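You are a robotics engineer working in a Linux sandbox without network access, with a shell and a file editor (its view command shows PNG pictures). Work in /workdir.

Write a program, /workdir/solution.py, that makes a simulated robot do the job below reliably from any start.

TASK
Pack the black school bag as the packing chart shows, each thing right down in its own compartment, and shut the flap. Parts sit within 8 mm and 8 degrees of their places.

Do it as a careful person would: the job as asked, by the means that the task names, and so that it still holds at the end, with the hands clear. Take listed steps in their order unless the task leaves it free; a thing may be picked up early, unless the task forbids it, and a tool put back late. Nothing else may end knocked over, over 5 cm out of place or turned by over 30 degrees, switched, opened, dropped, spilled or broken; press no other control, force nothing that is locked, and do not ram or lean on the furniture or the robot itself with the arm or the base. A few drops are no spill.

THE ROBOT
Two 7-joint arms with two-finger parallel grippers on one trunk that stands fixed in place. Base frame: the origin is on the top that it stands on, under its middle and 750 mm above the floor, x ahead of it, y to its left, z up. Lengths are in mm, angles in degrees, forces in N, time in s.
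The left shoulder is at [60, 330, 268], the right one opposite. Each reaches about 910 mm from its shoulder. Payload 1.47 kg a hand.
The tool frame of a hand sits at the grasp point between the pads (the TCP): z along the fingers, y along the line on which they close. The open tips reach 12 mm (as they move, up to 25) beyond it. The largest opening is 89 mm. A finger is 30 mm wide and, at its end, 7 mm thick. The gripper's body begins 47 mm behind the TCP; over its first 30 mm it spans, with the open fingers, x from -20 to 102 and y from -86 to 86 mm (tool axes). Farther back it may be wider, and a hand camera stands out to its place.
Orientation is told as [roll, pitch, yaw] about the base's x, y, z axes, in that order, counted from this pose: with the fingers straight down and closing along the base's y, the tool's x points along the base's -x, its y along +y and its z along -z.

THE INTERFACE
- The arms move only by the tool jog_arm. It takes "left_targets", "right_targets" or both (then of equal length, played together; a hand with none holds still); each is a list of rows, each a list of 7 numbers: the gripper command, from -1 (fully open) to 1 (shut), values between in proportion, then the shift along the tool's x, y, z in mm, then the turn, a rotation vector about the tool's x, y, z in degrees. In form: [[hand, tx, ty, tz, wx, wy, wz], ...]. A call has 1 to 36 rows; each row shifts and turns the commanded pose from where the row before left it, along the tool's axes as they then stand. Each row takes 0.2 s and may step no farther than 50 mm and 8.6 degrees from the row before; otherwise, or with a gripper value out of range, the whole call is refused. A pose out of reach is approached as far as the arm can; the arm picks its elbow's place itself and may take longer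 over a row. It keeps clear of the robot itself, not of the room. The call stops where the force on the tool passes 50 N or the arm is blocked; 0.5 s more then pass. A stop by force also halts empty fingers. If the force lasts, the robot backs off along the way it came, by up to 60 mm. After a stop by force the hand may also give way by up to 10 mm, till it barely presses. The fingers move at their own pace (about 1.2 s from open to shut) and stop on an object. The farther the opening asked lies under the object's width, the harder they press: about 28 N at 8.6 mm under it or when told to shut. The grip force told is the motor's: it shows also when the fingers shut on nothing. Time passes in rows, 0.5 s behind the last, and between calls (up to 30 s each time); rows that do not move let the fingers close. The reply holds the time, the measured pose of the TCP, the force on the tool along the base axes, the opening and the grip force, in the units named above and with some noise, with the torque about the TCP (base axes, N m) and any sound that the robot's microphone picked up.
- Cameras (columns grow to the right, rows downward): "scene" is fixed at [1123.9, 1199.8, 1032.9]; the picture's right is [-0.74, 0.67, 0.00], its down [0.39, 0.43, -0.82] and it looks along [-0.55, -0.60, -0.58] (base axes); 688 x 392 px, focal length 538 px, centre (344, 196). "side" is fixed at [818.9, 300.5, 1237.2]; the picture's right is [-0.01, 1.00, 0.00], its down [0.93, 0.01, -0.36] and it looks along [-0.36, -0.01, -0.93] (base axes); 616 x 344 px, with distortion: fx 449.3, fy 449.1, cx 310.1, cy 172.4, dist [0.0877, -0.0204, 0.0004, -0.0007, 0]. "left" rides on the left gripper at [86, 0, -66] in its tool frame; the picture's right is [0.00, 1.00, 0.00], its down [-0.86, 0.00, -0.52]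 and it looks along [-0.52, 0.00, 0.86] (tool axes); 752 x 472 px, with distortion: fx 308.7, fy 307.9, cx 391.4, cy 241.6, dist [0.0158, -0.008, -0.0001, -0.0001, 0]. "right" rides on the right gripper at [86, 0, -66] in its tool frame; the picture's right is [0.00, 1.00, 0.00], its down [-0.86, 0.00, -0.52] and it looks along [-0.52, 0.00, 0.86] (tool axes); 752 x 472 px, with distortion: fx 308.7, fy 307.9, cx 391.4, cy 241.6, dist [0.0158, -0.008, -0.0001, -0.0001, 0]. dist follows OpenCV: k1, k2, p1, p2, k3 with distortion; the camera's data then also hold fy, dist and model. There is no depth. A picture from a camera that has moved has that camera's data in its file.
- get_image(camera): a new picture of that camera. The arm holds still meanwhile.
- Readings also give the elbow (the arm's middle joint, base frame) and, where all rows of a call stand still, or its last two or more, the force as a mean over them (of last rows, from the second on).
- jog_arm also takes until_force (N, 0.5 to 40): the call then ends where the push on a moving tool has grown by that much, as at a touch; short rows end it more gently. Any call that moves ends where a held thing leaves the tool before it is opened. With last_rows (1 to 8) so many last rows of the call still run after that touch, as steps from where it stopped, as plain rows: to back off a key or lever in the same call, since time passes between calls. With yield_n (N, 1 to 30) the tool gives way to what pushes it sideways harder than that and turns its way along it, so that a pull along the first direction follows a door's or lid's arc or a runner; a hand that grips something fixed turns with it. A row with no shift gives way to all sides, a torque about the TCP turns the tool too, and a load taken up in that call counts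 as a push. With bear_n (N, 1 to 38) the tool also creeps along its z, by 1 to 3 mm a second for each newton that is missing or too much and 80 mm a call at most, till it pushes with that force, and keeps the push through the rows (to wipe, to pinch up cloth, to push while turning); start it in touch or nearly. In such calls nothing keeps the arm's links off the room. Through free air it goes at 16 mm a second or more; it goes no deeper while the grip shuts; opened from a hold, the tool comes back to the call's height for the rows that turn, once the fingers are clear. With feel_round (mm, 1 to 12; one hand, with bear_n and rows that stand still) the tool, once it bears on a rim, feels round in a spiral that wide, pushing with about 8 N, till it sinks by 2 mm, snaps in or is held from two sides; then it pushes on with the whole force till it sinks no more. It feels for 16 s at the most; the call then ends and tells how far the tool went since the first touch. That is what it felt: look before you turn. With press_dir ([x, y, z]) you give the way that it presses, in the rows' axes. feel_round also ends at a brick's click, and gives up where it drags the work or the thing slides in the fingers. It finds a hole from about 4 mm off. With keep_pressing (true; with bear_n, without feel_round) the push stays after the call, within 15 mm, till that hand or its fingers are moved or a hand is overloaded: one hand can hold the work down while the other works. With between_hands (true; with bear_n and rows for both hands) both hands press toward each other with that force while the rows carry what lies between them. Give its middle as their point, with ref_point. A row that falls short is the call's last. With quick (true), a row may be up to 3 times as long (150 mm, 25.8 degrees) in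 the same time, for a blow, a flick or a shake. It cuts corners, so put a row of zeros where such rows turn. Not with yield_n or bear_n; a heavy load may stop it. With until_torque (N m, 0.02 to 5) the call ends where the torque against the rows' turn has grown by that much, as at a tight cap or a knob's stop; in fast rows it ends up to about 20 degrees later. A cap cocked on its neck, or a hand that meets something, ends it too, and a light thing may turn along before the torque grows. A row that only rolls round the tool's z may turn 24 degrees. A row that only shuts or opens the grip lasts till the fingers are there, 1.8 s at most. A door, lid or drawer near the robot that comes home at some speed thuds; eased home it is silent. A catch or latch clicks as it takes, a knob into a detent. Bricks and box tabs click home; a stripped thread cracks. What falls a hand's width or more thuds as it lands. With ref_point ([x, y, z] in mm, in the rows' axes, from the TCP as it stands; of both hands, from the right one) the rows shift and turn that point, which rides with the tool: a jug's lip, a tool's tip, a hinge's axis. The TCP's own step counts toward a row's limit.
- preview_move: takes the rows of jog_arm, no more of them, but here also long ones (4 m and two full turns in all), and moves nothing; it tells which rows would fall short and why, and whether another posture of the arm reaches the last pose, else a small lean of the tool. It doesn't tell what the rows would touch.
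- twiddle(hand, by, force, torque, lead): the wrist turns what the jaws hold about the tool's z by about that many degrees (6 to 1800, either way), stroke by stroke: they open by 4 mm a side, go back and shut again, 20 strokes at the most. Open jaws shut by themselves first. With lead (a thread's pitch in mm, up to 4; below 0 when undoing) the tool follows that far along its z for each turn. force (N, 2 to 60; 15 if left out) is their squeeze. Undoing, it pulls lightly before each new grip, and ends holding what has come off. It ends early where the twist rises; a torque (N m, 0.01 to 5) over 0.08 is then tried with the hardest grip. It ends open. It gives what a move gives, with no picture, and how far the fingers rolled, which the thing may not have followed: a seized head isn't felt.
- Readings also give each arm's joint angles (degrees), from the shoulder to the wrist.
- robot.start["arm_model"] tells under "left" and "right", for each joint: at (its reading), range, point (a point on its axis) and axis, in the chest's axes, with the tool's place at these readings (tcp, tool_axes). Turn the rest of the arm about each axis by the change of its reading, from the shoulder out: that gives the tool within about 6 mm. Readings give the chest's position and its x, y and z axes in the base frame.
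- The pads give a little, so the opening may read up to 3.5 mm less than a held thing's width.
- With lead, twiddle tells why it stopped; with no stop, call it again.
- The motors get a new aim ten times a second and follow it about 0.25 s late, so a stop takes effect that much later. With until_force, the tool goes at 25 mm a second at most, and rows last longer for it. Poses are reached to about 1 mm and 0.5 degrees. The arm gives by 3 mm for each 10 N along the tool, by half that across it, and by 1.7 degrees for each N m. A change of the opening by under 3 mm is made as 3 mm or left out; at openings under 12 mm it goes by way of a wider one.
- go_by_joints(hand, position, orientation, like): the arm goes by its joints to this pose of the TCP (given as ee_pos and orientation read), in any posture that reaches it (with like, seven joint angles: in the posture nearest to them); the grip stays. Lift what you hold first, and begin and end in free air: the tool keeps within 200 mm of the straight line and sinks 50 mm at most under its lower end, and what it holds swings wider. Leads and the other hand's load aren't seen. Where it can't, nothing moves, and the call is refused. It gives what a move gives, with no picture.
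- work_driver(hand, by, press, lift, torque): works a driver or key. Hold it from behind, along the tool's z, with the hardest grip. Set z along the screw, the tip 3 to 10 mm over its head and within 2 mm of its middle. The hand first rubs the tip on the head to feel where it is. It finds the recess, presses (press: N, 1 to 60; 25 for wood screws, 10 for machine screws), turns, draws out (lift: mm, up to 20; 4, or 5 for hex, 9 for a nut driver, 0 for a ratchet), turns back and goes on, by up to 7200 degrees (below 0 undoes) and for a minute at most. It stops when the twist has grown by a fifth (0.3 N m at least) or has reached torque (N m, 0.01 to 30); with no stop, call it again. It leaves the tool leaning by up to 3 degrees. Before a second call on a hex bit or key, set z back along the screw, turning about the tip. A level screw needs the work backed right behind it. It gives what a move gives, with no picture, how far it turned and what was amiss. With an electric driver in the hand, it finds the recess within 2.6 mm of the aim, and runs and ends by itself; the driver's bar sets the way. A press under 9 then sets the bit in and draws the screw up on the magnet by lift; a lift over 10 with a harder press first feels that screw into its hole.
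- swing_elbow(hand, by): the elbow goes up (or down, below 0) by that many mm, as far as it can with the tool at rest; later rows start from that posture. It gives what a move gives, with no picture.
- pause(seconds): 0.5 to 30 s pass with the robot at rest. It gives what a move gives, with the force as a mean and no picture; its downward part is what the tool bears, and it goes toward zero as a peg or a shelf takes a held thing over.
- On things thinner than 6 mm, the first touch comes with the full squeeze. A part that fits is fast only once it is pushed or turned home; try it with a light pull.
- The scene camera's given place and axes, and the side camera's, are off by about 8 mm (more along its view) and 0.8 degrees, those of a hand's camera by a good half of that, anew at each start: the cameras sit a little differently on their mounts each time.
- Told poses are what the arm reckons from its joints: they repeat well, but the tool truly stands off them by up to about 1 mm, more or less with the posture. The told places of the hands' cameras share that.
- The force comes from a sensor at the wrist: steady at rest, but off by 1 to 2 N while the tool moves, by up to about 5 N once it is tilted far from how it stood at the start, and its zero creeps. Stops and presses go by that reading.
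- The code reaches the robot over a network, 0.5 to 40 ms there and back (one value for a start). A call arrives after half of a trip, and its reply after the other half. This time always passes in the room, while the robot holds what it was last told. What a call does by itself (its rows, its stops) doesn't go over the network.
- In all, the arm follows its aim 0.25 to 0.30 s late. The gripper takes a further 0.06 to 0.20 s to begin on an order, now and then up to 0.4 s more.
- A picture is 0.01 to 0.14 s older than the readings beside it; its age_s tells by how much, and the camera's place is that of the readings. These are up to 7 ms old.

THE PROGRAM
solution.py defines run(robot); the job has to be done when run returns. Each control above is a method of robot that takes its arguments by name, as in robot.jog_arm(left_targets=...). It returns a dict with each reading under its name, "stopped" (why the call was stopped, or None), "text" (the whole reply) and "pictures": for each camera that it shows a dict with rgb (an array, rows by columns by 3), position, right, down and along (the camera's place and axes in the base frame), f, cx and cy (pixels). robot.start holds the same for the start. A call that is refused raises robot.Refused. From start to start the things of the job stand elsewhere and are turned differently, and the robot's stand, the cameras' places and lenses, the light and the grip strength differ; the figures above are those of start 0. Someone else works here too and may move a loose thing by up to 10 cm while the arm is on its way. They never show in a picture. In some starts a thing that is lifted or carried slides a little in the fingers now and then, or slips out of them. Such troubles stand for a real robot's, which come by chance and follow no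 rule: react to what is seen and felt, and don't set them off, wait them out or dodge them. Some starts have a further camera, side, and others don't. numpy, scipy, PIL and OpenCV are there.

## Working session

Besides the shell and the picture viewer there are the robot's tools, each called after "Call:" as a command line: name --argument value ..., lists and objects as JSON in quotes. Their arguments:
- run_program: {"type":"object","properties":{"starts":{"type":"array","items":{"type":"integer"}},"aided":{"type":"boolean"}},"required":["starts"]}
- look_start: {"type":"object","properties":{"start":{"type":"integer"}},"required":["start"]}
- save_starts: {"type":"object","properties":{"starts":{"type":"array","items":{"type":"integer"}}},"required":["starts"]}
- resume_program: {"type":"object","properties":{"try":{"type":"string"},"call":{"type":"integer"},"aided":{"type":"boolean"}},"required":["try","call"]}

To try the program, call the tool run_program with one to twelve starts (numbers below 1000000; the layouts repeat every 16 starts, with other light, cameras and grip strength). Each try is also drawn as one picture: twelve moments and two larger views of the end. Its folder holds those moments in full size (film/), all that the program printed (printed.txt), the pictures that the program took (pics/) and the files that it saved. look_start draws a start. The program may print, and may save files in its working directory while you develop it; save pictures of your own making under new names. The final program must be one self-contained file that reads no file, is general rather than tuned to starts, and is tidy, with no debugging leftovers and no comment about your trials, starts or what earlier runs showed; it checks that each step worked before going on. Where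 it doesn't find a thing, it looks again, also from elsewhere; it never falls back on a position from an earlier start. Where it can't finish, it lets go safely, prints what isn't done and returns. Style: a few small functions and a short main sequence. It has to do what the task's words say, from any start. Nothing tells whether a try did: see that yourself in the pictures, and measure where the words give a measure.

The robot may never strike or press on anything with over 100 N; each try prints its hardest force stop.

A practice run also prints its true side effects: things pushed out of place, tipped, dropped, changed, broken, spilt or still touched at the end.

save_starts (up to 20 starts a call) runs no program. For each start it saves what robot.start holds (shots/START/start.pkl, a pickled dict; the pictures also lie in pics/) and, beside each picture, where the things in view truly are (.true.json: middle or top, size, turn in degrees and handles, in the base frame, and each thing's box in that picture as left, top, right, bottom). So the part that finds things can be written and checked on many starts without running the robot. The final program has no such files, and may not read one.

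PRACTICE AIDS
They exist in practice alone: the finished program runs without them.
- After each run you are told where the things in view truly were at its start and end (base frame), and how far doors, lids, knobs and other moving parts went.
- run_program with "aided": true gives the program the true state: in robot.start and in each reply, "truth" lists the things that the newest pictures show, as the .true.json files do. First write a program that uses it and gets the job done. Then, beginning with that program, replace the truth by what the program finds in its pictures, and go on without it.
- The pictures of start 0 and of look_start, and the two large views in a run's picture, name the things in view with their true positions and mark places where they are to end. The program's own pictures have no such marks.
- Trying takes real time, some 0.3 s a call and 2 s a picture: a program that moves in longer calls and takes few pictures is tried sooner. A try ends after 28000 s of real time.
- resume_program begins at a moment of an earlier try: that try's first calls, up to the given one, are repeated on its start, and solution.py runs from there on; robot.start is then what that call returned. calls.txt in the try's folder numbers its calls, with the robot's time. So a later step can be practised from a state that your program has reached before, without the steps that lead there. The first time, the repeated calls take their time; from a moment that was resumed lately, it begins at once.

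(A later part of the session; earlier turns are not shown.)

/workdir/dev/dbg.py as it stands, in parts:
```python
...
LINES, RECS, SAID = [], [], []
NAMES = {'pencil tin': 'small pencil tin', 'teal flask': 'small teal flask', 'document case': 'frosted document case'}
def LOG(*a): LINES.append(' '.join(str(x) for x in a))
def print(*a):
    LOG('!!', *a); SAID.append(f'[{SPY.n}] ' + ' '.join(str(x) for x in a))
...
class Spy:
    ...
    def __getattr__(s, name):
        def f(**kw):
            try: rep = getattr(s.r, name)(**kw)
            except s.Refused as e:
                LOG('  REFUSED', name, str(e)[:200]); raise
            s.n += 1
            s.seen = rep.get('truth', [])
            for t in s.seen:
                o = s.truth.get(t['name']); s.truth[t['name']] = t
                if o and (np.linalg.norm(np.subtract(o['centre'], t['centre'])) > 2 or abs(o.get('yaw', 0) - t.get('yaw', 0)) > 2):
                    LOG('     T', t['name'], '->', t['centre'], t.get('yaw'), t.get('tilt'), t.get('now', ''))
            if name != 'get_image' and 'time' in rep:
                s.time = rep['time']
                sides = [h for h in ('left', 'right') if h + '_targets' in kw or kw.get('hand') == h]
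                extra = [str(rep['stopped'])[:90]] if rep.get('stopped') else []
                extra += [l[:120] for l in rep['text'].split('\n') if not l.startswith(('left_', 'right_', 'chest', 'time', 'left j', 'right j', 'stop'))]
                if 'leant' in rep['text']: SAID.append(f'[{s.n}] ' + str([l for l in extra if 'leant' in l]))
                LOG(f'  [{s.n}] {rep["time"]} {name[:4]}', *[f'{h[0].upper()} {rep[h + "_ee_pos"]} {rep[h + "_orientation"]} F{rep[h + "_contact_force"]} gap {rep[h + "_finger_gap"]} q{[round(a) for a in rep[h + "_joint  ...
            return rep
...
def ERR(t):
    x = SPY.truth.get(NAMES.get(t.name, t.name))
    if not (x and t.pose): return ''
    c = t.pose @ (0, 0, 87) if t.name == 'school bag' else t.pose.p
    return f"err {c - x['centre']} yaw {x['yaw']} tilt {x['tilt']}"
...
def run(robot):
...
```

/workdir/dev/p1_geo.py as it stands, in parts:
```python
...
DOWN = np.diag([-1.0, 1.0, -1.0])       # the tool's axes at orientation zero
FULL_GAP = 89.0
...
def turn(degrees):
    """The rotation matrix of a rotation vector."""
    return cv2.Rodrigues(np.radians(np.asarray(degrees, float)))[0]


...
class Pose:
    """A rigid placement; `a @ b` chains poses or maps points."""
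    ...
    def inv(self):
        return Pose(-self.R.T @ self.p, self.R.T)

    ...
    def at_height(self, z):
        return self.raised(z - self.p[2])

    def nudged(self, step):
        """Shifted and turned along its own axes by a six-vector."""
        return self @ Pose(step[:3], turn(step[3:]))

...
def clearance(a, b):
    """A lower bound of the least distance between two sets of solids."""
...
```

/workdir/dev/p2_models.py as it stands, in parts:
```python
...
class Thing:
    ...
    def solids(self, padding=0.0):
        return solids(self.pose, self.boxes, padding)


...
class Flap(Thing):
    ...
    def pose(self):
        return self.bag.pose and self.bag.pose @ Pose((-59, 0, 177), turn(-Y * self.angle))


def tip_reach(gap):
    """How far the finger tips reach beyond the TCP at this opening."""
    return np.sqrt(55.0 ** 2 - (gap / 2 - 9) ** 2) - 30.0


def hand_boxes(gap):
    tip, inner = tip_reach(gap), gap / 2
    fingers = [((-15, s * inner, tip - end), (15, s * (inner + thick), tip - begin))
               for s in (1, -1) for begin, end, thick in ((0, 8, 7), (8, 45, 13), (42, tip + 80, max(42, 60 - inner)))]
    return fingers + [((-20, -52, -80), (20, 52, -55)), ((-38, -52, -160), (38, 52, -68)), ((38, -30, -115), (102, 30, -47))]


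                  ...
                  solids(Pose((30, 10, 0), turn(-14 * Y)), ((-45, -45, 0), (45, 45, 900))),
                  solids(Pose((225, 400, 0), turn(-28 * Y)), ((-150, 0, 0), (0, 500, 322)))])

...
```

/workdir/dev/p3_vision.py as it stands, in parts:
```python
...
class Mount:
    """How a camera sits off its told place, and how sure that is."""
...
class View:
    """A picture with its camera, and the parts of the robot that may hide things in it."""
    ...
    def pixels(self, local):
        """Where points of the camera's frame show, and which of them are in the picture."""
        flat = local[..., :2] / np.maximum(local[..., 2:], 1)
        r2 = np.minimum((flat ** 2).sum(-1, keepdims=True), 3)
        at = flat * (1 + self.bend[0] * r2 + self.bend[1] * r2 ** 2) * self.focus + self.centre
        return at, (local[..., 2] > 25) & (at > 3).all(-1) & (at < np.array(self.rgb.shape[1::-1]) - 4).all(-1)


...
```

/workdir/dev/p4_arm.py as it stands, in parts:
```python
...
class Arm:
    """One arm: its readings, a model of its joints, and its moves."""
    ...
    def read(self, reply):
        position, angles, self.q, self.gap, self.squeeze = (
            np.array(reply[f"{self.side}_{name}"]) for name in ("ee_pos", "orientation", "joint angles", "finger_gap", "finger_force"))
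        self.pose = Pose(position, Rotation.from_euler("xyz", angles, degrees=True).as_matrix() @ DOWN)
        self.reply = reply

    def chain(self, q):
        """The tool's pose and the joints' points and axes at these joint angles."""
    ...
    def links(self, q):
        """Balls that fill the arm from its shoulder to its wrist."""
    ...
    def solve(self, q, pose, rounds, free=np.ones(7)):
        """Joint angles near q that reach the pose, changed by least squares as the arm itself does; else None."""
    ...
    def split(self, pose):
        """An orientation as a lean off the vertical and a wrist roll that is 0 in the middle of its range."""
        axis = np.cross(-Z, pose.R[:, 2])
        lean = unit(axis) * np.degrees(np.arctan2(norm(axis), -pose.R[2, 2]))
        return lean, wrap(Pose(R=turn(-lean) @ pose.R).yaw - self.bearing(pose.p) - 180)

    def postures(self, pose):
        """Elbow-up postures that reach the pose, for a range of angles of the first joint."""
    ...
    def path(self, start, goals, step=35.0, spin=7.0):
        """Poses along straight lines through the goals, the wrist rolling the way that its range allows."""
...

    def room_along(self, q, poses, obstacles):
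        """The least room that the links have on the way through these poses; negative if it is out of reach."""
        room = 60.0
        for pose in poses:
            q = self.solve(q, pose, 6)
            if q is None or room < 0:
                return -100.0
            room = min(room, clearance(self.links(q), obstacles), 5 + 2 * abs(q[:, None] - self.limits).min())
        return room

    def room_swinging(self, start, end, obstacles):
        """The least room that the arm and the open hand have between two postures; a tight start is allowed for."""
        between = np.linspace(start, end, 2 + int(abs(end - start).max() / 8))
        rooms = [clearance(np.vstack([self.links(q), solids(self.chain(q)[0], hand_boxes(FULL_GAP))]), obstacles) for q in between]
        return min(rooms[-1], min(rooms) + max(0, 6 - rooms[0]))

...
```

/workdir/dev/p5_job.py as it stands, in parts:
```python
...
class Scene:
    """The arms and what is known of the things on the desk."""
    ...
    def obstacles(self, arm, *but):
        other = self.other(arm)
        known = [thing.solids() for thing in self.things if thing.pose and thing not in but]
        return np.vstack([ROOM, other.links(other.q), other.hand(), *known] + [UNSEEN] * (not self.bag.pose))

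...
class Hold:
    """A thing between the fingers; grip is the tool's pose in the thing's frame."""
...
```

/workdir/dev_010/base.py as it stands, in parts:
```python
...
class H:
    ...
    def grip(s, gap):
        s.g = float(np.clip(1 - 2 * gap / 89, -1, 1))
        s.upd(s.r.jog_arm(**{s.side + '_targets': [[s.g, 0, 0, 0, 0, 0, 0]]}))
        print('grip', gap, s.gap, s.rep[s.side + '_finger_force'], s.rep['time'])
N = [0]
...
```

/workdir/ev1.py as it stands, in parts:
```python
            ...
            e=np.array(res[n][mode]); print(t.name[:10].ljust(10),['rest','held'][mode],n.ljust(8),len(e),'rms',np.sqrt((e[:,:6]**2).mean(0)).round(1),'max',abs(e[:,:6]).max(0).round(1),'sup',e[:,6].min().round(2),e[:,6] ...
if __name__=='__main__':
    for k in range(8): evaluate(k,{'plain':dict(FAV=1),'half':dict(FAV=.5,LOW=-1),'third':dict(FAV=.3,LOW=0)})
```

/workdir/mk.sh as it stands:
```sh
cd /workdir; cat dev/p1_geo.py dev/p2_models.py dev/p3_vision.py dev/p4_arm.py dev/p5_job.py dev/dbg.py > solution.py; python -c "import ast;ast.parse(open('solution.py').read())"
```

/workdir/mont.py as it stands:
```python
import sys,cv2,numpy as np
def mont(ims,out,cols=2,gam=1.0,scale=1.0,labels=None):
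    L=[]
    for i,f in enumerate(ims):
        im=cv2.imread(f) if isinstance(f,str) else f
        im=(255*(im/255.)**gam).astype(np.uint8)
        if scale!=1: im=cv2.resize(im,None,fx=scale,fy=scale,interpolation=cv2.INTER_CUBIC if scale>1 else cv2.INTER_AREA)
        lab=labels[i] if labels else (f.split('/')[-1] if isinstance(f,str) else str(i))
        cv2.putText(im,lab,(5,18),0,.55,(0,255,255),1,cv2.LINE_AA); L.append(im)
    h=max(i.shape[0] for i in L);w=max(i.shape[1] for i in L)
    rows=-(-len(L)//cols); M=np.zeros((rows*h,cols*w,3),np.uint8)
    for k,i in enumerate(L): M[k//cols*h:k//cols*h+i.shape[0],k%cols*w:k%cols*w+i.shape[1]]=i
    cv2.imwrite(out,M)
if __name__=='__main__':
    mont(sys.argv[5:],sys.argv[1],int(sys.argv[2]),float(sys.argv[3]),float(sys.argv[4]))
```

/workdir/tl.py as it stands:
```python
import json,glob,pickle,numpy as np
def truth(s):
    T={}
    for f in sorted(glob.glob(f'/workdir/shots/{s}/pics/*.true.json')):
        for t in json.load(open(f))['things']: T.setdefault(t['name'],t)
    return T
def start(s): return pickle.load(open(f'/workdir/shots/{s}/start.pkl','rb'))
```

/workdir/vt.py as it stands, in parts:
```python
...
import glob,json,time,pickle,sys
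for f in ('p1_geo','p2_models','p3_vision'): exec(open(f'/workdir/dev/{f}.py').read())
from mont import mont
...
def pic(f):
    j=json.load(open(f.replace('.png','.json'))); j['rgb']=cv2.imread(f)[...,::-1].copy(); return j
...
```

```bash
cd /workdir; cat > dry.py <<'E'
import sys,time,pickle
for f in ('p1_geo','p2_models','p3_vision','p4_arm','p5_job'): exec(open(f'/workdir/dev/{f}.py').read())
import tl
np.set_printoptions(precision=0,suppress=True,linewidth=200)
NAMES={'pencil tin':'small pencil tin','teal flask':'small teal flask','document case':'frosted document case'}
def tpose(t):
    if 'bag' in t['name']: return Pose(t['centre'],turn(Z*(t['yaw']-90))@turn(-Y*t['tilt'])) @ Pose(-Z*87)
    if 60<t.get('tilt',0)<120: return Pose(t['centre'],turn(Z*(t['yaw']-180))@np.array([-Z,-X,Y]).T)
    return Pose(t['centre'],turn(Z*(t['yaw']-90)))
class Fake:
    class Refused(Exception): pass
    def __init__(s,n):
        s.start=tl.start(n); s.T={k:tpose(t) for k,t in tl.truth(n).items() if 'flap' not in k}; s.a={h:Arm(s,h) for h in('left','right')}; s.n=0; s.worst=(99,); s.notes=[]
    def reply(s,stopped=None):
        r={'stopped':stopped,'heard':'click','text':''}; s.n+=1
        for h,a in s.a.items():
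            r.update({h+'_ee_pos':a.pose.p,h+'_orientation':Rotation.from_matrix(a.pose.R@DOWN).as_euler('xyz',degrees=True),h+'_joint angles':a.q,h+'_finger_gap':a.gap,h+'_finger_force':0})
        return r
    def note(s,h):
        arm=getattr(SC,h); ob=SC.obstacles(arm,*SC.items)
        c=clearance(s.a[h].links(s.a[h].q),ob)
        if c<s.worst[0] and SC.bag.pose: s.worst=(round(c),h,s.a[h].q.round(),[f.function for f in inspect.stack(0)[3:7]])
    def jog_arm(s,left_targets=None,right_targets=None,**k):
        h='left' if left_targets else 'right'; a=s.a[h]
        for row in left_targets or right_targets:
            assert norm(row[1:4])<=50 and norm(row[4:])<=8.6,row
            goal=a.pose.nudged(np.array(row[1:])); q=a.solve(a.q,goal,20); a.gap=(1-row[0])/2*89
            if q is None: s.notes.append(('short',h,a.q.round(),[f.function for f in inspect.stack(0)[2:5]])); return s.reply('short')
            a.q,a.pose=q,goal; s.note(h)
        return s.reply()
    def go_by_joints(s,hand,position,orientation,like):
        a=s.a[hand]; a.q=np.array(like); a.pose=Pose(position,Rotation.from_euler('xyz',orientation,degrees=True).as_matrix()@DOWN); s.note(hand); return s.reply()
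import inspect
Scene.picture=lambda s,a:None
def recognise(V,t,o):
    if t.pose is None: t.pose=R.T[NAMES.get(t.name,t.name)]
    elif t.name!='school bag' and t.pose.R[2,2]>.9 and t.pose.p[2]<t.size[2]/2: t.pose=t.pose.at_height(t.size[2]/2+4)
    return True
follow=support=lambda *a,**k:1
fit=line_up=lambda *a,**k:None
Hold.check=lambda s:None
_S=Scene.__init__
def init(s,r):
    global SC; SC=s; _S(s,r)
Scene.__init__=init
_E=Scene.enter
def enter(s,arm,routes,gap,*but):
    t0=time.time(); n=R.n; who=inspect.stack(0)[1].function; cnt=[0]
    def counted():
        for r in routes: cnt[0]+=1; yield r
    tag=_E(s,arm,counted(),gap,*but)
    if VERB and (who!='face' or R.n-n>1 or cnt[0]>1): print('  ',who,arm.side,'routes',cnt[0],'swings',R.n-n,'q',arm.q.round(),'t',round(time.time()-t0,1))
    return tag
Scene.enter=enter
if __name__=='__main__':
    VERB='v' in sys.argv
    for n in [int(a) for a in sys.argv[1:] if a!='v']:
        R=Fake(n); t0=time.time(); print('start',n,end=' '); run(R); print('   calls',R.n,'cpu',round(time.time()-t0),'worst',R.worst,R.notes)
E
export OMP_NUM_THREADS=1; python dry.py 1 5 v
```

```text
start 1    face left routes 30 swings 1 q [  2. -32.  -0. 112.  18.  96. -76.] t 2.3
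   face left routes 30 swings 1 q [   2.  -32.    0.  131.   12.   85. -107.] t 1.4
   face left routes 30 swings 1 q [ -9. -34.  18. 130.  10.  83.   3.] t 1.6
   face left routes 30 swings 1 q [-14. -33.  38. 125.   3.  87. 106.] t 1.8
   face left routes 30 swings 1 q [ -9. -14. -23. 111.  27. 109.  53.] t 1.4
   face left routes 30 swings 1 q [-14. -32. -18. 128.  -5.  74. -30.] t 2.0
   face left routes 30 swings 1 q [-15. -48.  -0. 127. -15.  82.  39.] t 2.4
   face left routes 30 swings 1 q [ -9. -14. -23. 111.  27. 109.  53.] t 1.2
   face left routes 30 swings 1 q [ -3. -25. -21. 130.  -9.  76.  15.] t 1.9
   face left routes 30 swings 1 q [-14. -33.  -1. 140. -13.  71.  79.] t 1.9
   pick left routes 10 swings 1 q [-12. -20. -22. 136.   5.  69.  58.] t 0.2
   face left routes 30 swings 1 q [ -4. -22. -23. 142.  -5.  49. -23.] t 3.4
   face left routes 30 swings 1 q [-13. -13.  -1. 135. -14.  56.  83.] t 3.1
pack: the left arm finds no free way
   face left routes 30 swings 1 q [ -6. -20. -22. 140.  -1.  51. -43.] t 3.3
   face left routes 30 swings 1 q [-14. -17.  -2. 139. -14.  52.  67.] t 3.6
pack: the left arm finds no free way
   face left routes 30 swings 1 q [ -6. -20. -22. 140.  -1.  51. -43.] t 3.8
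   face left routes 30 swings 1 q [-14. -17.  -2. 139. -14.  52.  67.] t 4.4
pack: the left arm finds no free way
   face left routes 30 swings 1 q [-17. -30. -19. 125. -11.  85. -47.] t 2.2
   face left routes 30 swings 1 q [-10. -47. -16. 138. -22.  81.  55.] t 1.9
   pick left routes 20 swings 1 q [-13. -21. -22. 127. -14.  85. -27.] t 1.2
   face left routes 30 swings 1 q [ -9. -14. -23. 111.  27. 109.  53.] t 1.4
   pick right routes 3 swings 1 q [ 19. -12.   1. 124.  14.  62. -64.] t 0.4
   pick right routes 1 swings 1 q [ 30. -13.  -0. 124.  -0.  69. -48.] t 0.2
   pick right routes 1 swings 1 q [ 35. -19.  -0. 129.  -0.  70. -43.] t 0.2
   pick right routes 1 swings 1 q [ 41. -26.  -0. 133.  -0.  72. -37.] t 0.2
   pick right routes 1 swings 1 q [ 48. -31.   0. 136.  -0.  75. -31.] t 0.2
   face left routes 30 swings 1 q [ -4. -22. -23. 142.  -5.  49. -23.] t 2.6
   face left routes 30 swings 1 q [-13. -13.  -1. 135. -14.  56.  83.] t 3.3
pack: the left arm finds no free way
   face left routes 30 swings 1 q [ -6. -20. -22. 140.  -1.  51. -43.] t 3.6
   face left routes 30 swings 1 q [-14. -17.  -2. 139. -14.  52.  67.] t 4.2
pack: the left arm finds no free way
   face left routes 30 swings 1 q [ -6. -20. -22. 140.  -1.  51. -43.] t 3.0
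   face left routes 30 swings 1 q [-14. -17.  -2. 139. -14.  52.  67.] t 3.8
pack: the left arm finds no free way
Not done: the flap is open, and not packed are: flowered pencil case
   calls 172 cpu 76 worst (11, 'left', array([  6., -24.,  15., 139.,  22.,  62.,  98.]), ['rise', 'insert', 'pack', 'attempt']) []
start 5    face left routes 30 swings 1 q [-23. -34.  14. 111.  26. 101. -86.] t 3.1
   face left routes 30 swings 1 q [  5. -40.   0. 137.  12.  80. -74.] t 1.3
   face left routes 30 swings 1 q [ -6. -33.  19. 129.  10.  83.  20.] t 1.4
   face left routes 30 swings 1 q [ -6. -30.  16. 110.   3.  98.  76.] t 2.0
   face left routes 30 swings 1 q [ -8. -30. -17. 112.  21. 106.  77.] t 1.2
   face right routes 3 swings 1 q [27. 19. -0. 77. 41. 95. 77.] t 0.1
   face left routes 30 swings 1 q [ -8. -35. -18. 130.  -9.  74.  -7.] t 1.8
   face left routes 30 swings 1 q [ -9. -47.  -0. 126. -17.  84.  45.] t 1.9
   face left routes 30 swings 1 q [ -8. -30. -17. 112.  21. 106.  77.] t 1.2
   face right routes 3 swings 1 q [27. 19. -0. 77. 41. 95. 77.] t 0.1
   face left routes 30 swings 1 q [ -7. -37. -16. 124.  -6.  82. -21.] t 1.6
   face left routes 30 swings 1 q [ -3. -15.  -0. 126. -21.  82. 127.] t 1.8
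   pick left routes 10 swings 1 q [-12. -20. -22. 136.   5.  70.  55.] t 0.3
   face left routes 30 swings 1 q [ -3. -23. -23. 143.  -6.  49. -21.] t 2.8
   face left routes 30 swings 1 q [ -5. -33.  -5. 157. -30.  42.  65.] t 2.9
pack: the left arm finds no free way
   face left routes 30 swings 1 q [ -6. -21. -22. 141.  -1.  51. -41.] t 2.3
   face left routes 30 swings 1 q [ -5. -33.  -5. 157. -30.  42.  65.] t 3.1
pack: the left arm finds no free way
   face left routes 30 swings 1 q [ -6. -21. -22. 141.  -1.  51. -41.] t 2.2
   face left routes 30 swings 1 q [ -5. -33.  -5. 157. -30.  42.  65.] t 4.8
pack: the left arm finds no free way
   face left routes 30 swings 1 q [ -6. -45. -33. 131. -16.  82. -46.] t 2.2
   face left routes 30 swings 1 q [ -7. -42. -17. 135. -23.  82.  72.] t 2.2
   pick left routes 20 swings 1 q [ -2. -27. -42. 127.  -7.  82.  52.] t 1.4
   face left routes 30 swings 1 q [ -8. -30. -17. 112.  21. 106.  77.] t 1.6
   pick right routes 3 swings 1 q [ 17.  -9.   1. 119.  15.  65. -77.] t 0.6
   pick right routes 1 swings 1 q [ 27. -12.  -0. 123.   0.  69. -62.] t 0.2
   pick right routes 1 swings 1 q [ 31. -21.  -0. 130.   0.  71. -58.] t 0.3
   pick right routes 1 swings 1 q [ 35. -29.  -0. 136.   0.  73. -54.] t 0.3
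   pick right routes 1 swings 1 q [ 91. -48. -35. 138. -26.  84. -21.] t 0.2
   face right routes 3 swings 1 q [27. 19. -0. 77. 41. 95. 77.] t 0.2
   face left routes 30 swings 1 q [ -6. -21. -22. 141.  -1.  51. -41.] t 3.0
   face left routes 30 swings 1 q [ -5. -33.  -5. 157. -30.  42.  65.] t 4.3
pack: the left arm finds no free way
   face left routes 30 swings 1 q [ -6. -21. -22. 141.  -1.  51. -41.] t 2.5
   face left routes 30 swings 1 q [ -5. -33.  -5. 157. -30.  42.  65.] t 3.4
pack: the left arm finds no free way
   face left routes 30 swings 1 q [ -6. -21. -22. 141.  -1.  51. -41.] t 2.4
   face left routes 30 swings 1 q [ -5. -33.  -5. 157. -30.  42.  65.] t 3.3
pack: the left arm finds no free way
Not done: the flap is open, and not packed are: flowered pencil case
   calls 172 cpu 74 worst (10, 'left', array([  5., -40.,   0., 137.,  12.,  80., -74.]), ['enter', 'enter', 'face', 'look']) [('short', 'left', array([   6.,  -17.,    0.,  117.,    0.,   80., -174.]), ['rise', 'survey', 'attempt'])]
```

```bash
cd /workdir; python - <<'E'
p=open('dev/p4_arm.py').read()
p=p.replace('''    def room_along(''','''    def room(self, q, obstacles):
        """The room round the links; the shoulder, which is always near the flap, needs less of it."""
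        links = self.links(q)
        return min(5 * clearance(links[:3], obstacles), clearance(links[3:], obstacles))

    def room_along(''')
p=p.replace("room = min(room, clearance(self.links(q), obstacles), 5","room = min(room, self.room(q, obstacles), 5")
p=p.replace("rooms = [clearance(np.vstack([self.links(q), solids(self.chain(q)[0], hand_boxes(FULL_GAP))]), obstacles) for q in between]",
"rooms = [min(self.room(q, obstacles), clearance(solids(self.chain(q)[0], hand_boxes(FULL_GAP)), obstacles)) for q in between]")
open('dev/p4_arm.py','w').write(p)
E
cat > d1.py <<'E'
exec(open('/workdir/dry.py').read().split("if __name__")[0]); VERB=False
def probe(s,arm,routes,gap,*but):
    who=inspect.stack(0)[1].function
    if who!=WHO: return _E(s,arm,routes,gap,*but)
    ob=s.obstacles(arm,*but)
    for i,(goals,tag) in enumerate(routes):
        if i>=N: break
        poses=arm.path(goals[0],goals,50,12)
        hc=[clearance(solids(p,hand_boxes(gap)),ob) for p in poses]; out=[]
        for q in arm.postures(poses[0]):
            q0=q; rm=99
            for k,p in enumerate(poses):
                q1=arm.solve(q,p,6)
                if q1 is None: out.append(f'{q0[0]:.0f}:ik@{k}{q.round()}'); break
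                q=q1; r=arm.room(q,ob)
                if r<rm: rm=r; w=(k,int(np.argmin([clearance(l[None],ob) for l in arm.links(q)])),q[1].round())
            else: out.append(f'{q0[0]:.0f}:{rm:.0f}@{w[0]}b{w[1]}j{w[2]}')
        print(i,'hand',round(min(hc)),'@',np.argmin(hc),'/',len(poses),*out[:4])
    raise SystemExit
Scene.enter=probe
WHO,N=sys.argv[2],int(sys.argv[3]); R=Fake(int(sys.argv[1])); run(R)
E
export OMP_NUM_THREADS=1; python d1.py 1 stand_up 16
```

```text
0 hand -5 @ 16 / 20 -47:-82@3b0j34.0 -22:-37@3b0j37.0 -72:-127@3b3j36.0 3:-146@3b1j50.0
1 hand 11 @ 3 / 20 -47:-82@3b0j34.0 -22:-37@3b0j37.0 -72:-127@3b3j36.0 3:-146@3b1j50.0
2 hand 11 @ 3 / 27 -47:-82@3b0j34.0 -22:-37@3b0j37.0 -72:-127@3b3j36.0 3:-230@24b1j60.0
3 hand -3 @ 28 / 31 -47:-82@3b0j34.0 -22:-37@3b0j37.0 -72:-127@3b3j36.0 3:-146@3b1j50.0
4 hand -20 @ 19 / 20 -47:ik@15[ -48.  -31.   30.  166.    5.    4. -150.] -22:ik@15[ -38.  -29.   12.  164.  -33.    6. -123.] -72:ik@12[ -70.  -19.   36.  142.   35.   44. -168.] 3:ik@10[  44.   13.  -90.  123.   37.   71. -162.]
5 hand 11 @ 3 / 24 -47:-109@23b1j50.0 -22:-191@23b1j56.0 -72:-127@3b3j36.0 3:-309@22b1j69.0
6 hand -3 @ 33 / 35 -47:ik@34[-40. -27.   8. 164.  97.  27.  63.] -22:ik@34[ -8. -28. -21. 163.  95.  13.  60.] -72:ik@34[-67. -32.  33. 164. 100.  40.  66.] 3:ik@33[  75.   62. -109.  164.  116.   75.   74.]
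7 hand 11 @ 3 / 22 -47:-121@21b1j48.0 -22:-175@21b1j53.0 -72:-127@3b3j36.0 3:-330@19b2j72.0
8 hand -8 @ 19 / 20 -47:-82@3b0j34.0 -22:-37@3b0j37.0 -72:-127@3b3j36.0 3:-146@3b1j50.0
9 hand 11 @ 3 / 20 -47:-82@3b0j34.0 -22:-37@3b0j37.0 -72:-127@3b3j36.0 3:-159@17b6j72.0
10 hand 11 @ 3 / 27 -47:-82@3b0j34.0 -22:-64@26b1j43.0 -72:-127@3b3j36.0 3:-255@24b1j62.0
11 hand 11 @ 3 / 31 -47:-82@3b0j34.0 -22:-37@3b0j37.0 -72:-127@3b3j36.0 3:-146@3b1j50.0
12 hand 11 @ 3 / 20 -47:ik@15[ -49.  -26.   24.  163.    5.    1. -158.] -22:ik@16[ -74.  -33.   39.  165.  -46.  -13. -116.] -72:ik@12[ -71.  -16.   35.  140.   32.   44. -170.] 3:ik@10[  38.   15.  -85.  121.   39.   72. -165.]
13 hand 11 @ 3 / 24 -47:-183@23b1j62.0 -22:-248@23b2j66.0 -72:-138@23b5j61.0 3:-325@21b1j71.0
14 hand -38 @ 33 / 35 -47:-82@3b0j34.0 -22:-37@3b0j37.0 -72:-127@3b3j36.0 3:-146@3b1j50.0
15 hand 11 @ 3 / 22 -47:-150@21b1j51.0 -22:-209@21b1j57.0 -72:-128@21b1j52.0 3:-330@21b1j73.0
```

```bash
cd /workdir; python - <<'E'
exec(open('/workdir/vt.py').read())
ims=[]
for s in range(16):
    v=View(pic(f'shots/{s}/pics/000_side.png') if glob.glob(f'shots/{s}/pics/000_side.png') else pic(f'shots/{s}/pics/000_scene.png'),Mount(),None)
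    v=View(pic(f'shots/{s}/pics/000_scene.png'),Mount(),None)
    im=cv2.resize(v.rgb[...,::-1].astype(np.uint8),None,fx=2,fy=2,interpolation=cv2.INTER_CUBIC)
    C=Pose((225,400,0),turn(-28*Y))@np.array([(0,0,0),(0,500,0),(0,500,322),(0,0,322)])
    at=v.pixels(v.pose.inv()@C)[0]*2
    cv2.polylines(im,[at.astype(np.int32)],True,(0,255,0),1)
    c=(at[0]+at[3])/2; x,y=np.clip(c,(190,150),(im.shape[1]-190,im.shape[0]-150)).astype(int)
    ims.append(im[y-150:y+150,x-190:x+190].copy())
mont(ims,'v/a.png',4,.8)
E
```

```text
(no output)
```

View /workdir/v/a.png

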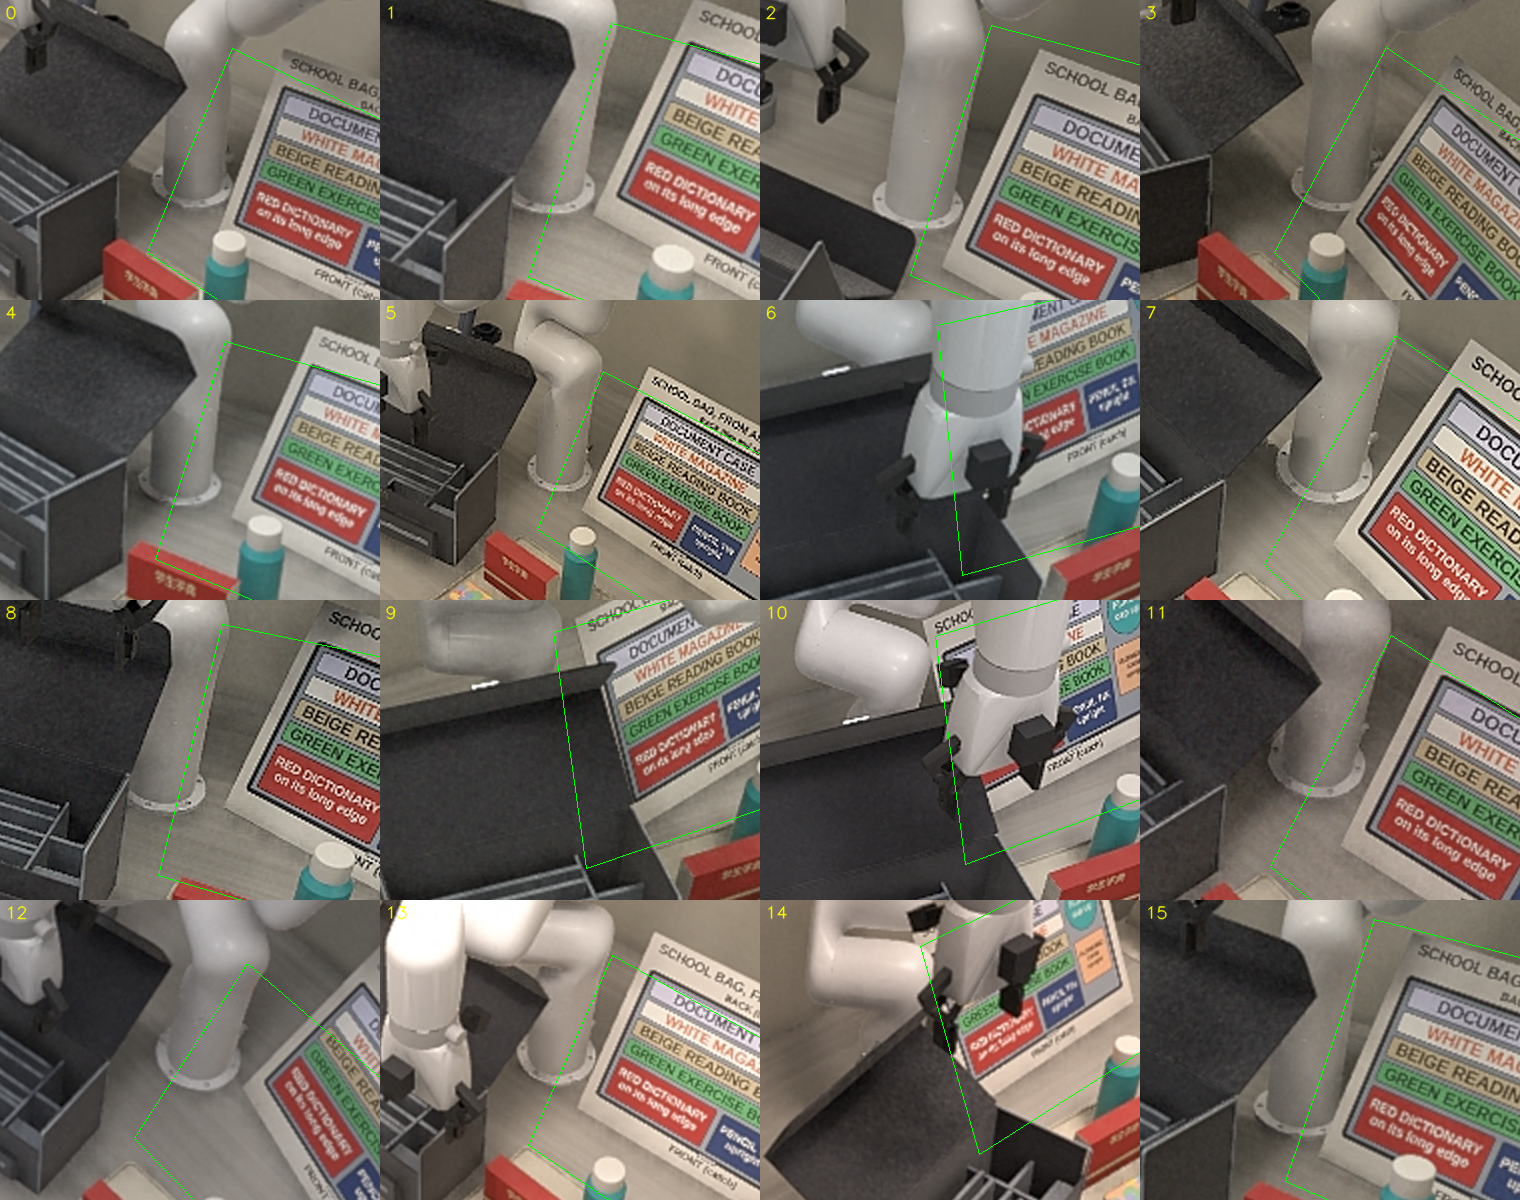

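```bash
cd /workdir; python - <<'E'
exec(open('/workdir/vt.py').read())
D={0:((284,49),(226,252)),1:((323,-3),(215,216)),2:((280,50),(183,264)),3:((312,58),(196,222)),4:((313,27),(234,218)),5:((269,67),(203,210)),7:((330,39),(196,241)),8:(None,(225,205)),11:((312,27),(202,256)),12:(None,(243,183)),13:((276,33),(200,212)),15:((277,36),None)}
for s,pts in D.items():
    v=View(pic(f'shots/{s}/pics/000_scene.png'),Mount(),None)
    C=Pose((225,400,0),turn(-28*Y))@np.array([(0,0,0),(0,500,0),(0,500,322),(0,0,322)])
    at=v.pixels(v.pose.inv()@C)[0]*2; H,W=np.array(v.rgb.shape[:2])*2
    c=(at[0]+at[3])/2; o=np.clip(c,(190,150),(W-190,H-150)).astype(int)-(190,150)
    out=[]
    for p,z in zip(pts,(284,0)):
        if p is None: out.append(None); continue
        d=v.pose.R@np.r_[((np.array(p)+o)/2-v.centre)/v.focus,1]; out.append((v.pose.p+d*(z-v.pose.p[2])/d[2]).round())
    print(s,*out)
E
```

```text
0 [ 22. 448. 284.] [139. 476.   0.]
1 [-52. 467. 284.] [ 65. 421.   0.]
2 [101. 469. 284.] [182. 426.   0.]
3 [ 17. 459. 284.] [111. 388.   0.]
4 [-46. 475. 284.] [ 62. 439.   0.]
5 [  8. 449. 284.] [125. 426.   0.]
7 [ 14. 451. 284.] [130. 427.  -0.]
8 None [ 44. 442.   0.]
11 [ 16. 436. 284.] [150. 449.   0.]
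12 None [ 33. 428.  -0.]
13 [ -5. 419. 284.] [121. 420.   0.]
15 [ 87. 458. 284.] None
```

```bash
cd /workdir; sed -i 's/Pose((225, 400, 0), turn(-28 \* Y))/Pose((215, 440, 0), turn(-26 * Y))/' dev/p2_models.py; export OMP_NUM_THREADS=1; (python dry.py 0 1 3 4 5 6 7 v > v/d0.txt &  python dry.py 8 9 10 11 12 13 14 15 v > v/d1.txt; wait); cat v/d0.txt v/d1.txt | grep -v "pick right routes [13] \|^   face" | cut -c1-200; grep -h face v/d0.txt | awk '{print $2,$4,$6}' | sort | uniq -c
```

```text
start 0    face right routes 3 swings 1 q [ 40.  37.  46.  57. -33.  98. 113.] t 0.4
   pick left routes 1 swings 1 q [ 19. -40. -43. 144. -28.  70.  84.] t 0.2
   stand_up left routes 96 swings 1 q [ -20.   12.  -26.  114.   25.   78. -146.] t 2.6
   pick left routes 1 swings 1 q [  48.  -37.  -59.  123.  -32.   80. -134.] t 0.3
   pick left routes 2 swings 1 q [ 26. -60. -49. 134. -41.  93.  -6.] t 0.2
   pick right routes 6 swings 1 q [-13. -54.  35. 142.  41.  85.  95.] t 0.4
   shut_flap right routes 4 swings 1 q [ 34. -44.  21. 143.  41.  57. -52.] t 0.6
Done.
   calls 194 cpu 29 worst (13, 'left', array([ 14.,  32., -13.,  99., -33.,  99., -35.]), ['set_down', 'stand_up', 'pack', 'attempt']) []
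start 1    pick left routes 1 swings 1 q [ 22. -35. -44. 141. -25.  68.  87.] t 0.1
   stand_up left routes 96 swings 1 q [ -18.   14.  -26.  112.   27.   77. -143.] t 2.5
   pick left routes 1 swings 1 q [ 45. -22. -65. 117. -21.  74.  32.] t 0.1
   pick left routes 2 swings 1 q [ 30. -59. -50. 133. -41.  92.  -1.] t 0.2
   pick right routes 6 swings 1 q [-10. -55.  35. 144.  41.  81. 110.] t 0.3
   shut_flap right routes 12 swings 3 q [ 36. -48.  20. 145.  40.  57. 130.] t 1.1
Done.
   calls 195 cpu 21 worst (5, 'left', array([-27.,  19., -43., 125.,  64.,  91.,  33.]), ['set_down', 'stand_up', 'pack', 'attempt']) []
start 3    pick left routes 1 swings 1 q [ 18. -38. -43. 143. -27.  69.  88.] t 0.2
   stand_up left routes 2 swings 1 q [ -27.   21.  -28.  106.   35.   90. -150.] t 0.3
   pick left routes 1 swings 1 q [  21.  -20.  -44.  123.  -14.   72. -151.] t 0.4
   pick left routes 2 swings 1 q [ 25. -61. -49. 135. -41.  94.  -0.] t 0.3
   shut_flap right routes 4 swings 1 q [136. -73. -43. 142. -56.  71.  27.] t 0.6
Done.
   calls 194 cpu 22 worst (15, 'left', array([ 42., -47., -27., 134., -19.,  90.,  18.]), ['insert', 'pack', 'attempt', 'run']) []
start 4    face right routes 30 swings 1 q [ 90.  30. -47.  49.  15. 105.  70.] t 2.3
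   pick left routes 1 swings 1 q [ 45. -55. -59. 138. -45.  82. 100.] t 0.1
pack: the left arm finds no free way
pack: the left arm finds no free way
pack: the left arm finds no free way
   pick left routes 3 swings 1 q [ 29. -55. -52. 132. -40.  90. -97.] t 0.3
   pick right routes 6 swings 1 q [  3. -40.  20. 143.  27.  71. 107.] t 0.2
   pick right routes 10 swings 1 q [  9. -49.  19. 147.  27.  75. 111.] t 0.3
pack: the left arm finds no free way
pack: the left arm finds no free way
pack: the left arm finds no free way
Not done: the flap is open, and not packed are: flowered pencil case
   calls 172 cpu 32 worst (7, 'left', array([ 59., -45., -46., 128., -31.,  87., 103.]), ['carry', 'insert', 'pack', 'attempt']) []
start 5    face left routes 30 swings 1 q [ 27. -34. -15. 113.   8.  93. -65.] t 5.3
   pick left routes 1 swings 1 q [ 22. -36. -43. 142. -26.  68.  84.] t 0.1
pack: the left arm finds no free way
pack: the left arm finds no free way
pack: the left arm finds no free way
   pick left routes 8 swings 1 q [ 15. -50. -37. 142. -42.  80.  84.] t 1.2
pack: the left arm finds no free way
pack: the left arm finds no free way
pack: the left arm finds no free way
Not done: the flap is open, and not packed are: flowered pencil case
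   calls 172 cpu 25 worst (14, 'left', array([ 30.,   8., -57.,  90.,  32., 120.,  39.]), ['look_round', 'find', 'pack', 'attempt']) [('short', 'left', array([   6.,  -17.,    0.,  117.,    0.,   80.,
start 6    pick left routes 1 swings 1 q [ 19. -38. -43. 143. -27.  69.  91.] t 0.1
   stand_up left routes 96 swings 1 q [ -22.   11.  -26.  115.   27.   76. -142.] t 2.7
   pick left routes 1 swings 1 q [  47.  -33.  -61.  121.  -29.   78. -137.] t 0.2
   pick left routes 3 swings 1 q [ 27. -62. -48. 135. -42.  95. -87.] t 0.4
   shut_flap right routes 12 swings 1 q [ 34. -49.  20. 145.  41.  59. 128.] t 1.1
Done.
   calls 194 cpu 18 worst (2, 'left', array([ 12.,  32., -12.,  97., -34.,  99., -36.]), ['set_down', 'stand_up', 'pack', 'attempt']) []
start 7    pick left routes 1 swings 1 q [ 22. -36. -43. 142. -26.  68.  88.] t 0.1
   stand_up left routes 96 swings 1 q [ -19.   13.  -26.  113.   27.   77. -143.] t 2.1
   pick left routes 1 swings 1 q [  50.  -31.  -62.  120.  -28.   77. -136.] t 0.2
   pick left routes 2 swings 1 q [ 30. -59. -50. 134. -41.  93.   0.] t 0.2
   pick right routes 2 swings 1 q [ -9. -49.  35. 139.  26.  85.  91.] t 0.3
   shut_flap right routes 12 swings 1 q [ 33. -47.  20. 144.  41.  59. -53.] t 1.9
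Done.
   calls 194 cpu 20 worst (3, 'left', array([ 17.,  36., -16.,  93., -31., 100., -37.]), ['set_down', 'stand_up', 'pack', 'attempt']) []
start 8    pick left routes 1 swings 1 q [ -5. -26. -23. 142. -11.  63.  68.] t 0.1
   stand_up left routes 26 swings 1 q [ -18.   16.  -27.  109.   26.   80. -147.] t 1.9
   pick left routes 1 swings 1 q [  50.  -31.  -62.  120.  -28.   77. -137.] t 0.3
   pick left routes 2 swings 1 q [ 29. -55. -52. 132. -40.  90.  -9.] t 0.2
   shut_flap right routes 12 swings 1 q [130. -77. -38. 145. -48.  74.  17.] t 0.8
Done.
   calls 195 cpu 19 worst (4, 'left', array([ 20.,  37., -21.,  93., -29.,  99., -39.]), ['set_down', 'stand_up', 'pack', 'attempt']) []
start 9    face right routes 30 swings 1 q [65. 30.  0. 53. -8. 98. 90.] t 1.2
   pick left routes 1 swings 1 q [ 44. -57. -58. 139. -46.  83.  97.] t 0.1
   stand_up left routes 96 swings 1 q [ -19.   16.  -27.  109.   26.   80. -148.] t 2.1
   pick left routes 1 swings 1 q [  49.  -32.  -61.  121.  -28.   78. -137.] t 0.2
   pick left routes 2 swings 1 q [ 27. -55. -52. 132. -40.  90. -11.] t 0.2
   pick right routes 6 swings 1 q [ 76. -43. -38. 140. -15.  68. 130.] t 0.2
   pick right routes 10 swings 1 q [  5. -45.  19. 144.  28.  78.  94.] t 0.5
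   shut_flap right routes 12 swings 1 q [117. -54. -36. 145. -37.  53.  17.] t 1.7
Done.
   calls 194 cpu 32 worst (7, 'left', array([ 46., -55., -74., 148., -58.,  68., 101.]), ['feel', 'take', 'pick', 'pack']) [('short', 'right', array([ -19.,   42.,   51.,   38.,  -33.,  109., -169.]),
start 10    pick left routes 1 swings 1 q [ 21. -35. -44. 141. -25.  68.  80.] t 0.3
   stand_up left routes 2 swings 1 q [ -20.   26.  -30.  100.   34.   94. -153.] t 0.3
   pick left routes 1 swings 1 q [  26.  -18.  -44.  122.  -13.   72. -148.] t 0.4
   pick left routes 2 swings 1 q [ 30. -55. -52. 132. -40.  90.  -9.] t 0.5
   shut_flap right routes 12 swings 1 q [143. -75. -39. 142. -59.  78.  36.] t 1.3
Done.
   calls 195 cpu 25 worst (16, 'left', array([ 41., -46., -25., 135., -18.,  88.,  16.]), ['carry', 'lower', 'insert', 'pack']) []
start 11    pick left routes 1 swings 1 q [ 21. -37. -43. 142. -26.  68.  79.] t 0.2
   stand_up left routes 96 swings 1 q [ -16.   15.  -27.  110.   25.   80. -148.] t 2.8
   pick left routes 1 swings 1 q [ 57. -40. -58. 124. -34.  82.  12.] t 0.2
   pick left routes 2 swings 1 q [ 30. -56. -51. 132. -40.  91. -11.] t 0.3
   pick right routes 10 swings 1 q [ 80. -56. -34. 146. -20.  74. 145.] t 0.7
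   shut_flap right routes 12 swings 1 q [146. -76. -39. 143. -59.  79.  37.] t 0.8
Done.
   calls 194 cpu 36 worst (-1, 'left', array([-16.,  37., -41.,  99.,  50., 114.,  20.]), ['set_down', 'stand_up', 'pack', 'attempt']) []
start 12    face right routes 3 swings 1 q [27. 24. -1. 70. 41. 97. 77.] t 0.2
   pick left routes 1 swings 1 q [ 20. -33. -44. 140. -24.  67.  85.] t 0.2
   stand_up left routes 96 swings 1 q [ -20.   16.  -27.  110.   28.   78. -144.] t 1.9
   pick left routes 1 swings 1 q [ -2. -11. -23. 120.  -5.  70. 157.] t 0.2
   pick left routes 8 swings 1 q [ 13. -48. -38. 141. -41.  80.  86.] t 0.9
   shut_flap right routes 1 swings 1 q [-21. -52.  33. 141.  70.  97.  77.] t 0.2
Done.
   calls 193 cpu 10 worst (4, 'left', array([ -3.,   7.,   6., 141., -73.,  69., -35.]), ['carry', 'set_down', 'stand_up', 'pack']) []
start 13    pick left routes 1 swings 1 q [ 21. -37. -43. 142. -26.  69.  80.] t 0.3
   stand_up left routes 26 swings 1 q [ -17.   15.  -27.  110.   25.   80. -148.] t 2.6
   pick left routes 1 swings 1 q [  26.  -20.  -44.  123.  -14.   72. -147.] t 0.4
   pick left routes 2 swings 1 q [ 29. -57. -51. 133. -41.  91. -10.] t 0.4
   shut_flap right routes 3 swings 1 q [ 28. -44.  21. 142.  43.  60. 121.] t 0.3
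Done.
   calls 194 cpu 22 worst (19, 'left', array([ 37., -46., -24., 134., -17.,  90.,  20.]), ['insert', 'pack', 'attempt', 'run']) []
start 14    face right routes 3 swings 1 q [26. 26. -1. 67. 41. 98. 78.] t 0.2
   pick left routes 1 swings 1 q [ 43. -57. -58. 139. -46.  84.  95.] t 0.2
   stand_up left routes 96 swings 1 q [ -19.   16.  -27.  108.   25.   81. -149.] t 1.9
   pick left routes 1 swings 1 q [  54.  -40.  -58.  124.  -34.   82. -126.] t 0.2
   pick left routes 3 swings 1 q [  27.  -54.  -52.  131.  -40.   89. -104.] t 0.3
   shut_flap right routes 1 swings 3 q [-21. -50.  34. 140.  69.  96.  77.] t 0.3
Done.
   calls 196 cpu 9 worst (-1, 'left', array([ 21.,  34., -16.,  95., -28., 102., -35.]), ['set_down', 'stand_up', 'pack', 'attempt']) []
start 15    pick left routes 1 swings 1 q [ -5. -26. -23. 141. -11.  63.  70.] t 0.2
   stand_up left routes 2 swings 1 q [ -22.   26.  -30.  100.   35.   93. -152.] t 0.3
   pick left routes 1 swings 1 q [  25.  -16.  -45.  120.  -12.   72. -150.] t 0.3
   pick left routes 2 swings 1 q [ 29. -55. -52. 132. -40.  90.  -7.] t 0.3
   pick right routes 2 swings 1 q [ -9. -49.  35. 139.  26.  85. 106.] t 0.1
   shut_flap right routes 12 swings 3 q [ 40. -44.  21. 144.  35.  51. -39.] t 1.5
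Done.
   calls 196 cpu 18 worst (16, 'left', array([ 41., -46., -30., 138., -21.,  85.,  14.]), ['rise', 'insert', 'pack', 'attempt']) []
      1 0 right 3
      1 4 right 30
      1 5 left 30
      7 left 30 1
      1 right 2 1
      3 right 3 1
      2 right 30 1
```

```bash
cd /workdir; cat > d2.py <<'E'
exec(open('/workdir/dry.py').read().split("if __name__")[0]); VERB=False
def stand_up(scene,arm,item,views):
    up=np.round(item.pose.R[2]); across=np.cross(up,Z); width=54; ob=scene.obstacles(arm,item)
    def best(pose):
        r=[(round(min(arm.room(q,ob),5+2*abs(q[:,None]-arm.limits).min())),int(q[0]),int(q[1])) for q in arm.postures(pose)]
        return f'h{clearance(solids(pose,hand_boxes(74)),ob):.0f}',max(r) if r else None
    print(item.pose.p,scene.items[2].pose.p)
    for lean in (50,40,28,15):
        for end in (1,-1):
            fingers=-np.sin(np.radians(lean))*end*Z-np.cos(np.radians(lean))*up
            grip=Pose(end*Z*(item.size[2]/2-26)-up*3,np.array([np.cross(end*across,fingers),end*across,fingers]).T)@Pose(-Z*tip_reach(width))
            print('lean',lean,'end',end,best(item.pose@grip))
        for sh in (0,45):
          print('    ',*[(yaw,*best(Pose(item.pose@(Z*sh),turn(Z*yaw)@np.array([up,np.cross(end*Z,up),end*Z])).at_height(84)@grip)) for yaw in (-135,-90,-45,45,90,135)])
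    raise SystemExit
R=Fake(int(sys.argv[1])); run(R)
E
export OMP_NUM_THREADS=1; python d2.py 4; python d2.py 5
```

```text
[440. 509.  20.] [295. 573.  82.]
lean 50 end 1 ('h8', (-26, -49, 43))
lean 50 end -1 ('h-30', (-24, 61, 31))
     (-135, 'h21', (16, 12, -22)) (-90, 'h9', (57, 73, -22)) (-45, 'h60', (60, 43, 23)) (45, 'h60', (-5, -5, 33)) (90, 'h38', (27, 7, 28)) (135, 'h-8', (60, 50, 17))
     (-135, 'h31', (30, 28, -27)) (-90, 'h43', (58, 66, -18)) (-45, 'h60', (57, 38, 26)) (45, 'h60', (-16, -34, 34)) (90, 'h38', (-4, -21, 25)) (135, 'h20', (60, 47, -34))
lean 40 end 1 ('h11', (-24, -21, 39))
lean 40 end -1 ('h-30', (-24, 82, 57))
     (-135, 'h17', (10, 16, -23)) (-90, 'h4', (42, 103, 6)) (-45, 'h60', (46, 21, 23)) (45, 'h60', (-14, -31, 39)) (90, 'h38', (-3, -20, 26)) (135, 'h-12', (44, 46, -11))
     (-135, 'h21', (27, 6, -16)) (-90, 'h43', (55, 71, -5)) (-45, 'h60', (40, 16, 24)) (45, 'h60', (-24, -35, 45)) (90, 'h38', (-7, -23, 33)) (135, 'h17', (11, -7, 11))
lean 28 end 1 ('h14', (-2, -18, 29))
lean 28 end -1 ('h-5', (-2, 100, -35))
     (-135, 'h14', (0, -3, -17)) (-90, 'h6', (8, 108, -26)) (-45, 'h59', (16, -1, 30)) (45, 'h60', (-90, -32, 52)) (90, 'h38', (-8, -22, 37)) (135, 'h-12', (10, -8, 12))
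     (-135, 'h6', (16, 9, -16)) (-90, 'h39', (38, 101, -22)) (-45, 'h60', (11, -6, 30)) (45, 'h60', (-143, -35, 62)) (90, 'h38', (-27, -50, 39)) (135, 'h-2', (6, -11, 21))
lean 15 end 1 ('h18', (5, 11, 31))
lean 15 end -1 ('h18', (32, 91, -31))
     (-135, 'h-7', None) (-90, 'h-15', (-22, 86, 59)) (-45, 'h56', (-68, -24, 45)) (45, 'h56', (-221, -32, 71)) (90, 'h38', (-26, -48, 42)) (135, 'h-29', (-16, -11, 27))
     (-135, 'h-2', (-17, -12, -8)) (-90, 'h29', (9, 29, 15)) (-45, 'h56', (-50, -29, 45)) (45, 'h56', None) (90, 'h38', (-27, -51, 49)) (135, 'h-9', (-19, -38, 25))
[439. 495.  20.] [295. 562.  82.]
lean 50 end 1 ('h8', (-33, -47, 41))
lean 50 end -1 ('h-20', (-8, 64, 31))
     (-135, 'h8', (20, 40, -39)) (-90, 'h22', (57, 75, -23)) (-45, 'h54', (32, 19, 15)) (45, 'h60', (-10, -29, 27)) (90, 'h38', (6, -16, 16)) (135, 'h-9', (52, 27, -13))
     (-135, 'h31', (28, 5, -17)) (-90, 'h28', (58, 68, -20)) (-45, 'h60', (25, 14, 16)) (45, 'h60', (-14, -33, 32)) (90, 'h38', (1, -20, 22)) (135, 'h18', (60, 48, -10))
lean 40 end 1 ('h11', (-26, -45, 34))
lean 40 end -1 ('h-13', (5, 9, 13))
     (-135, 'h5', (17, -5, -19)) (-90, 'h22', (44, 105, 7)) (-45, 'h54', (9, -2, 20)) (45, 'h60', (-15, -30, 37)) (90, 'h38', (2, -19, 24)) (135, 'h-14', (43, 47, 5))
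     (-135, 'h21', (24, 9, -19)) (-90, 'h26', (55, 73, -6)) (-45, 'h60', (9, -7, 21)) (45, 'h60', (-25, -34, 42)) (90, 'h38', (-12, -22, 31)) (135, 'h16', (18, -6, 8))
lean 28 end 1 ('h14', (-11, -17, 28))
lean 28 end -1 ('h-4', (2, 102, -33))
     (-135, 'h-0', (7, 0, -18)) (-90, 'h-0', (22, 110, -26)) (-45, 'h54', (-16, -24, 33)) (45, 'h60', (-40, -31, 50)) (90, 'h37', (-27, -46, 30)) (135, 'h-14', (12, 42, -56))
     (-135, 'h6', (13, 13, -18)) (-90, 'h17', (29, 103, -22)) (-45, 'h60', (-12, -29, 34)) (45, 'h60', (-39, -34, 58)) (90, 'h38', (-30, -49, 36)) (135, 'h-3', (13, -10, 18))
lean 15 end 1 ('h18', (11, -12, 20))
lean 15 end -1 ('h2', (16, 93, -28))
     (-135, 'h-22', None) (-90, 'h-0', (10, 63, 22)) (-45, 'h54', (-70, -23, 45)) (45, 'h56', (-62, -31, 66)) (90, 'h37', (-32, -48, 40)) (135, 'h-29', (-18, -10, 24))
     (-135, 'h0', None) (-90, 'h1', (9, 57, 21)) (-45, 'h56', (-41, -27, 45)) (45, 'h56', None) (90, 'h38', (-38, -50, 47)) (135, 'h-9', (4, -113, 33))
```

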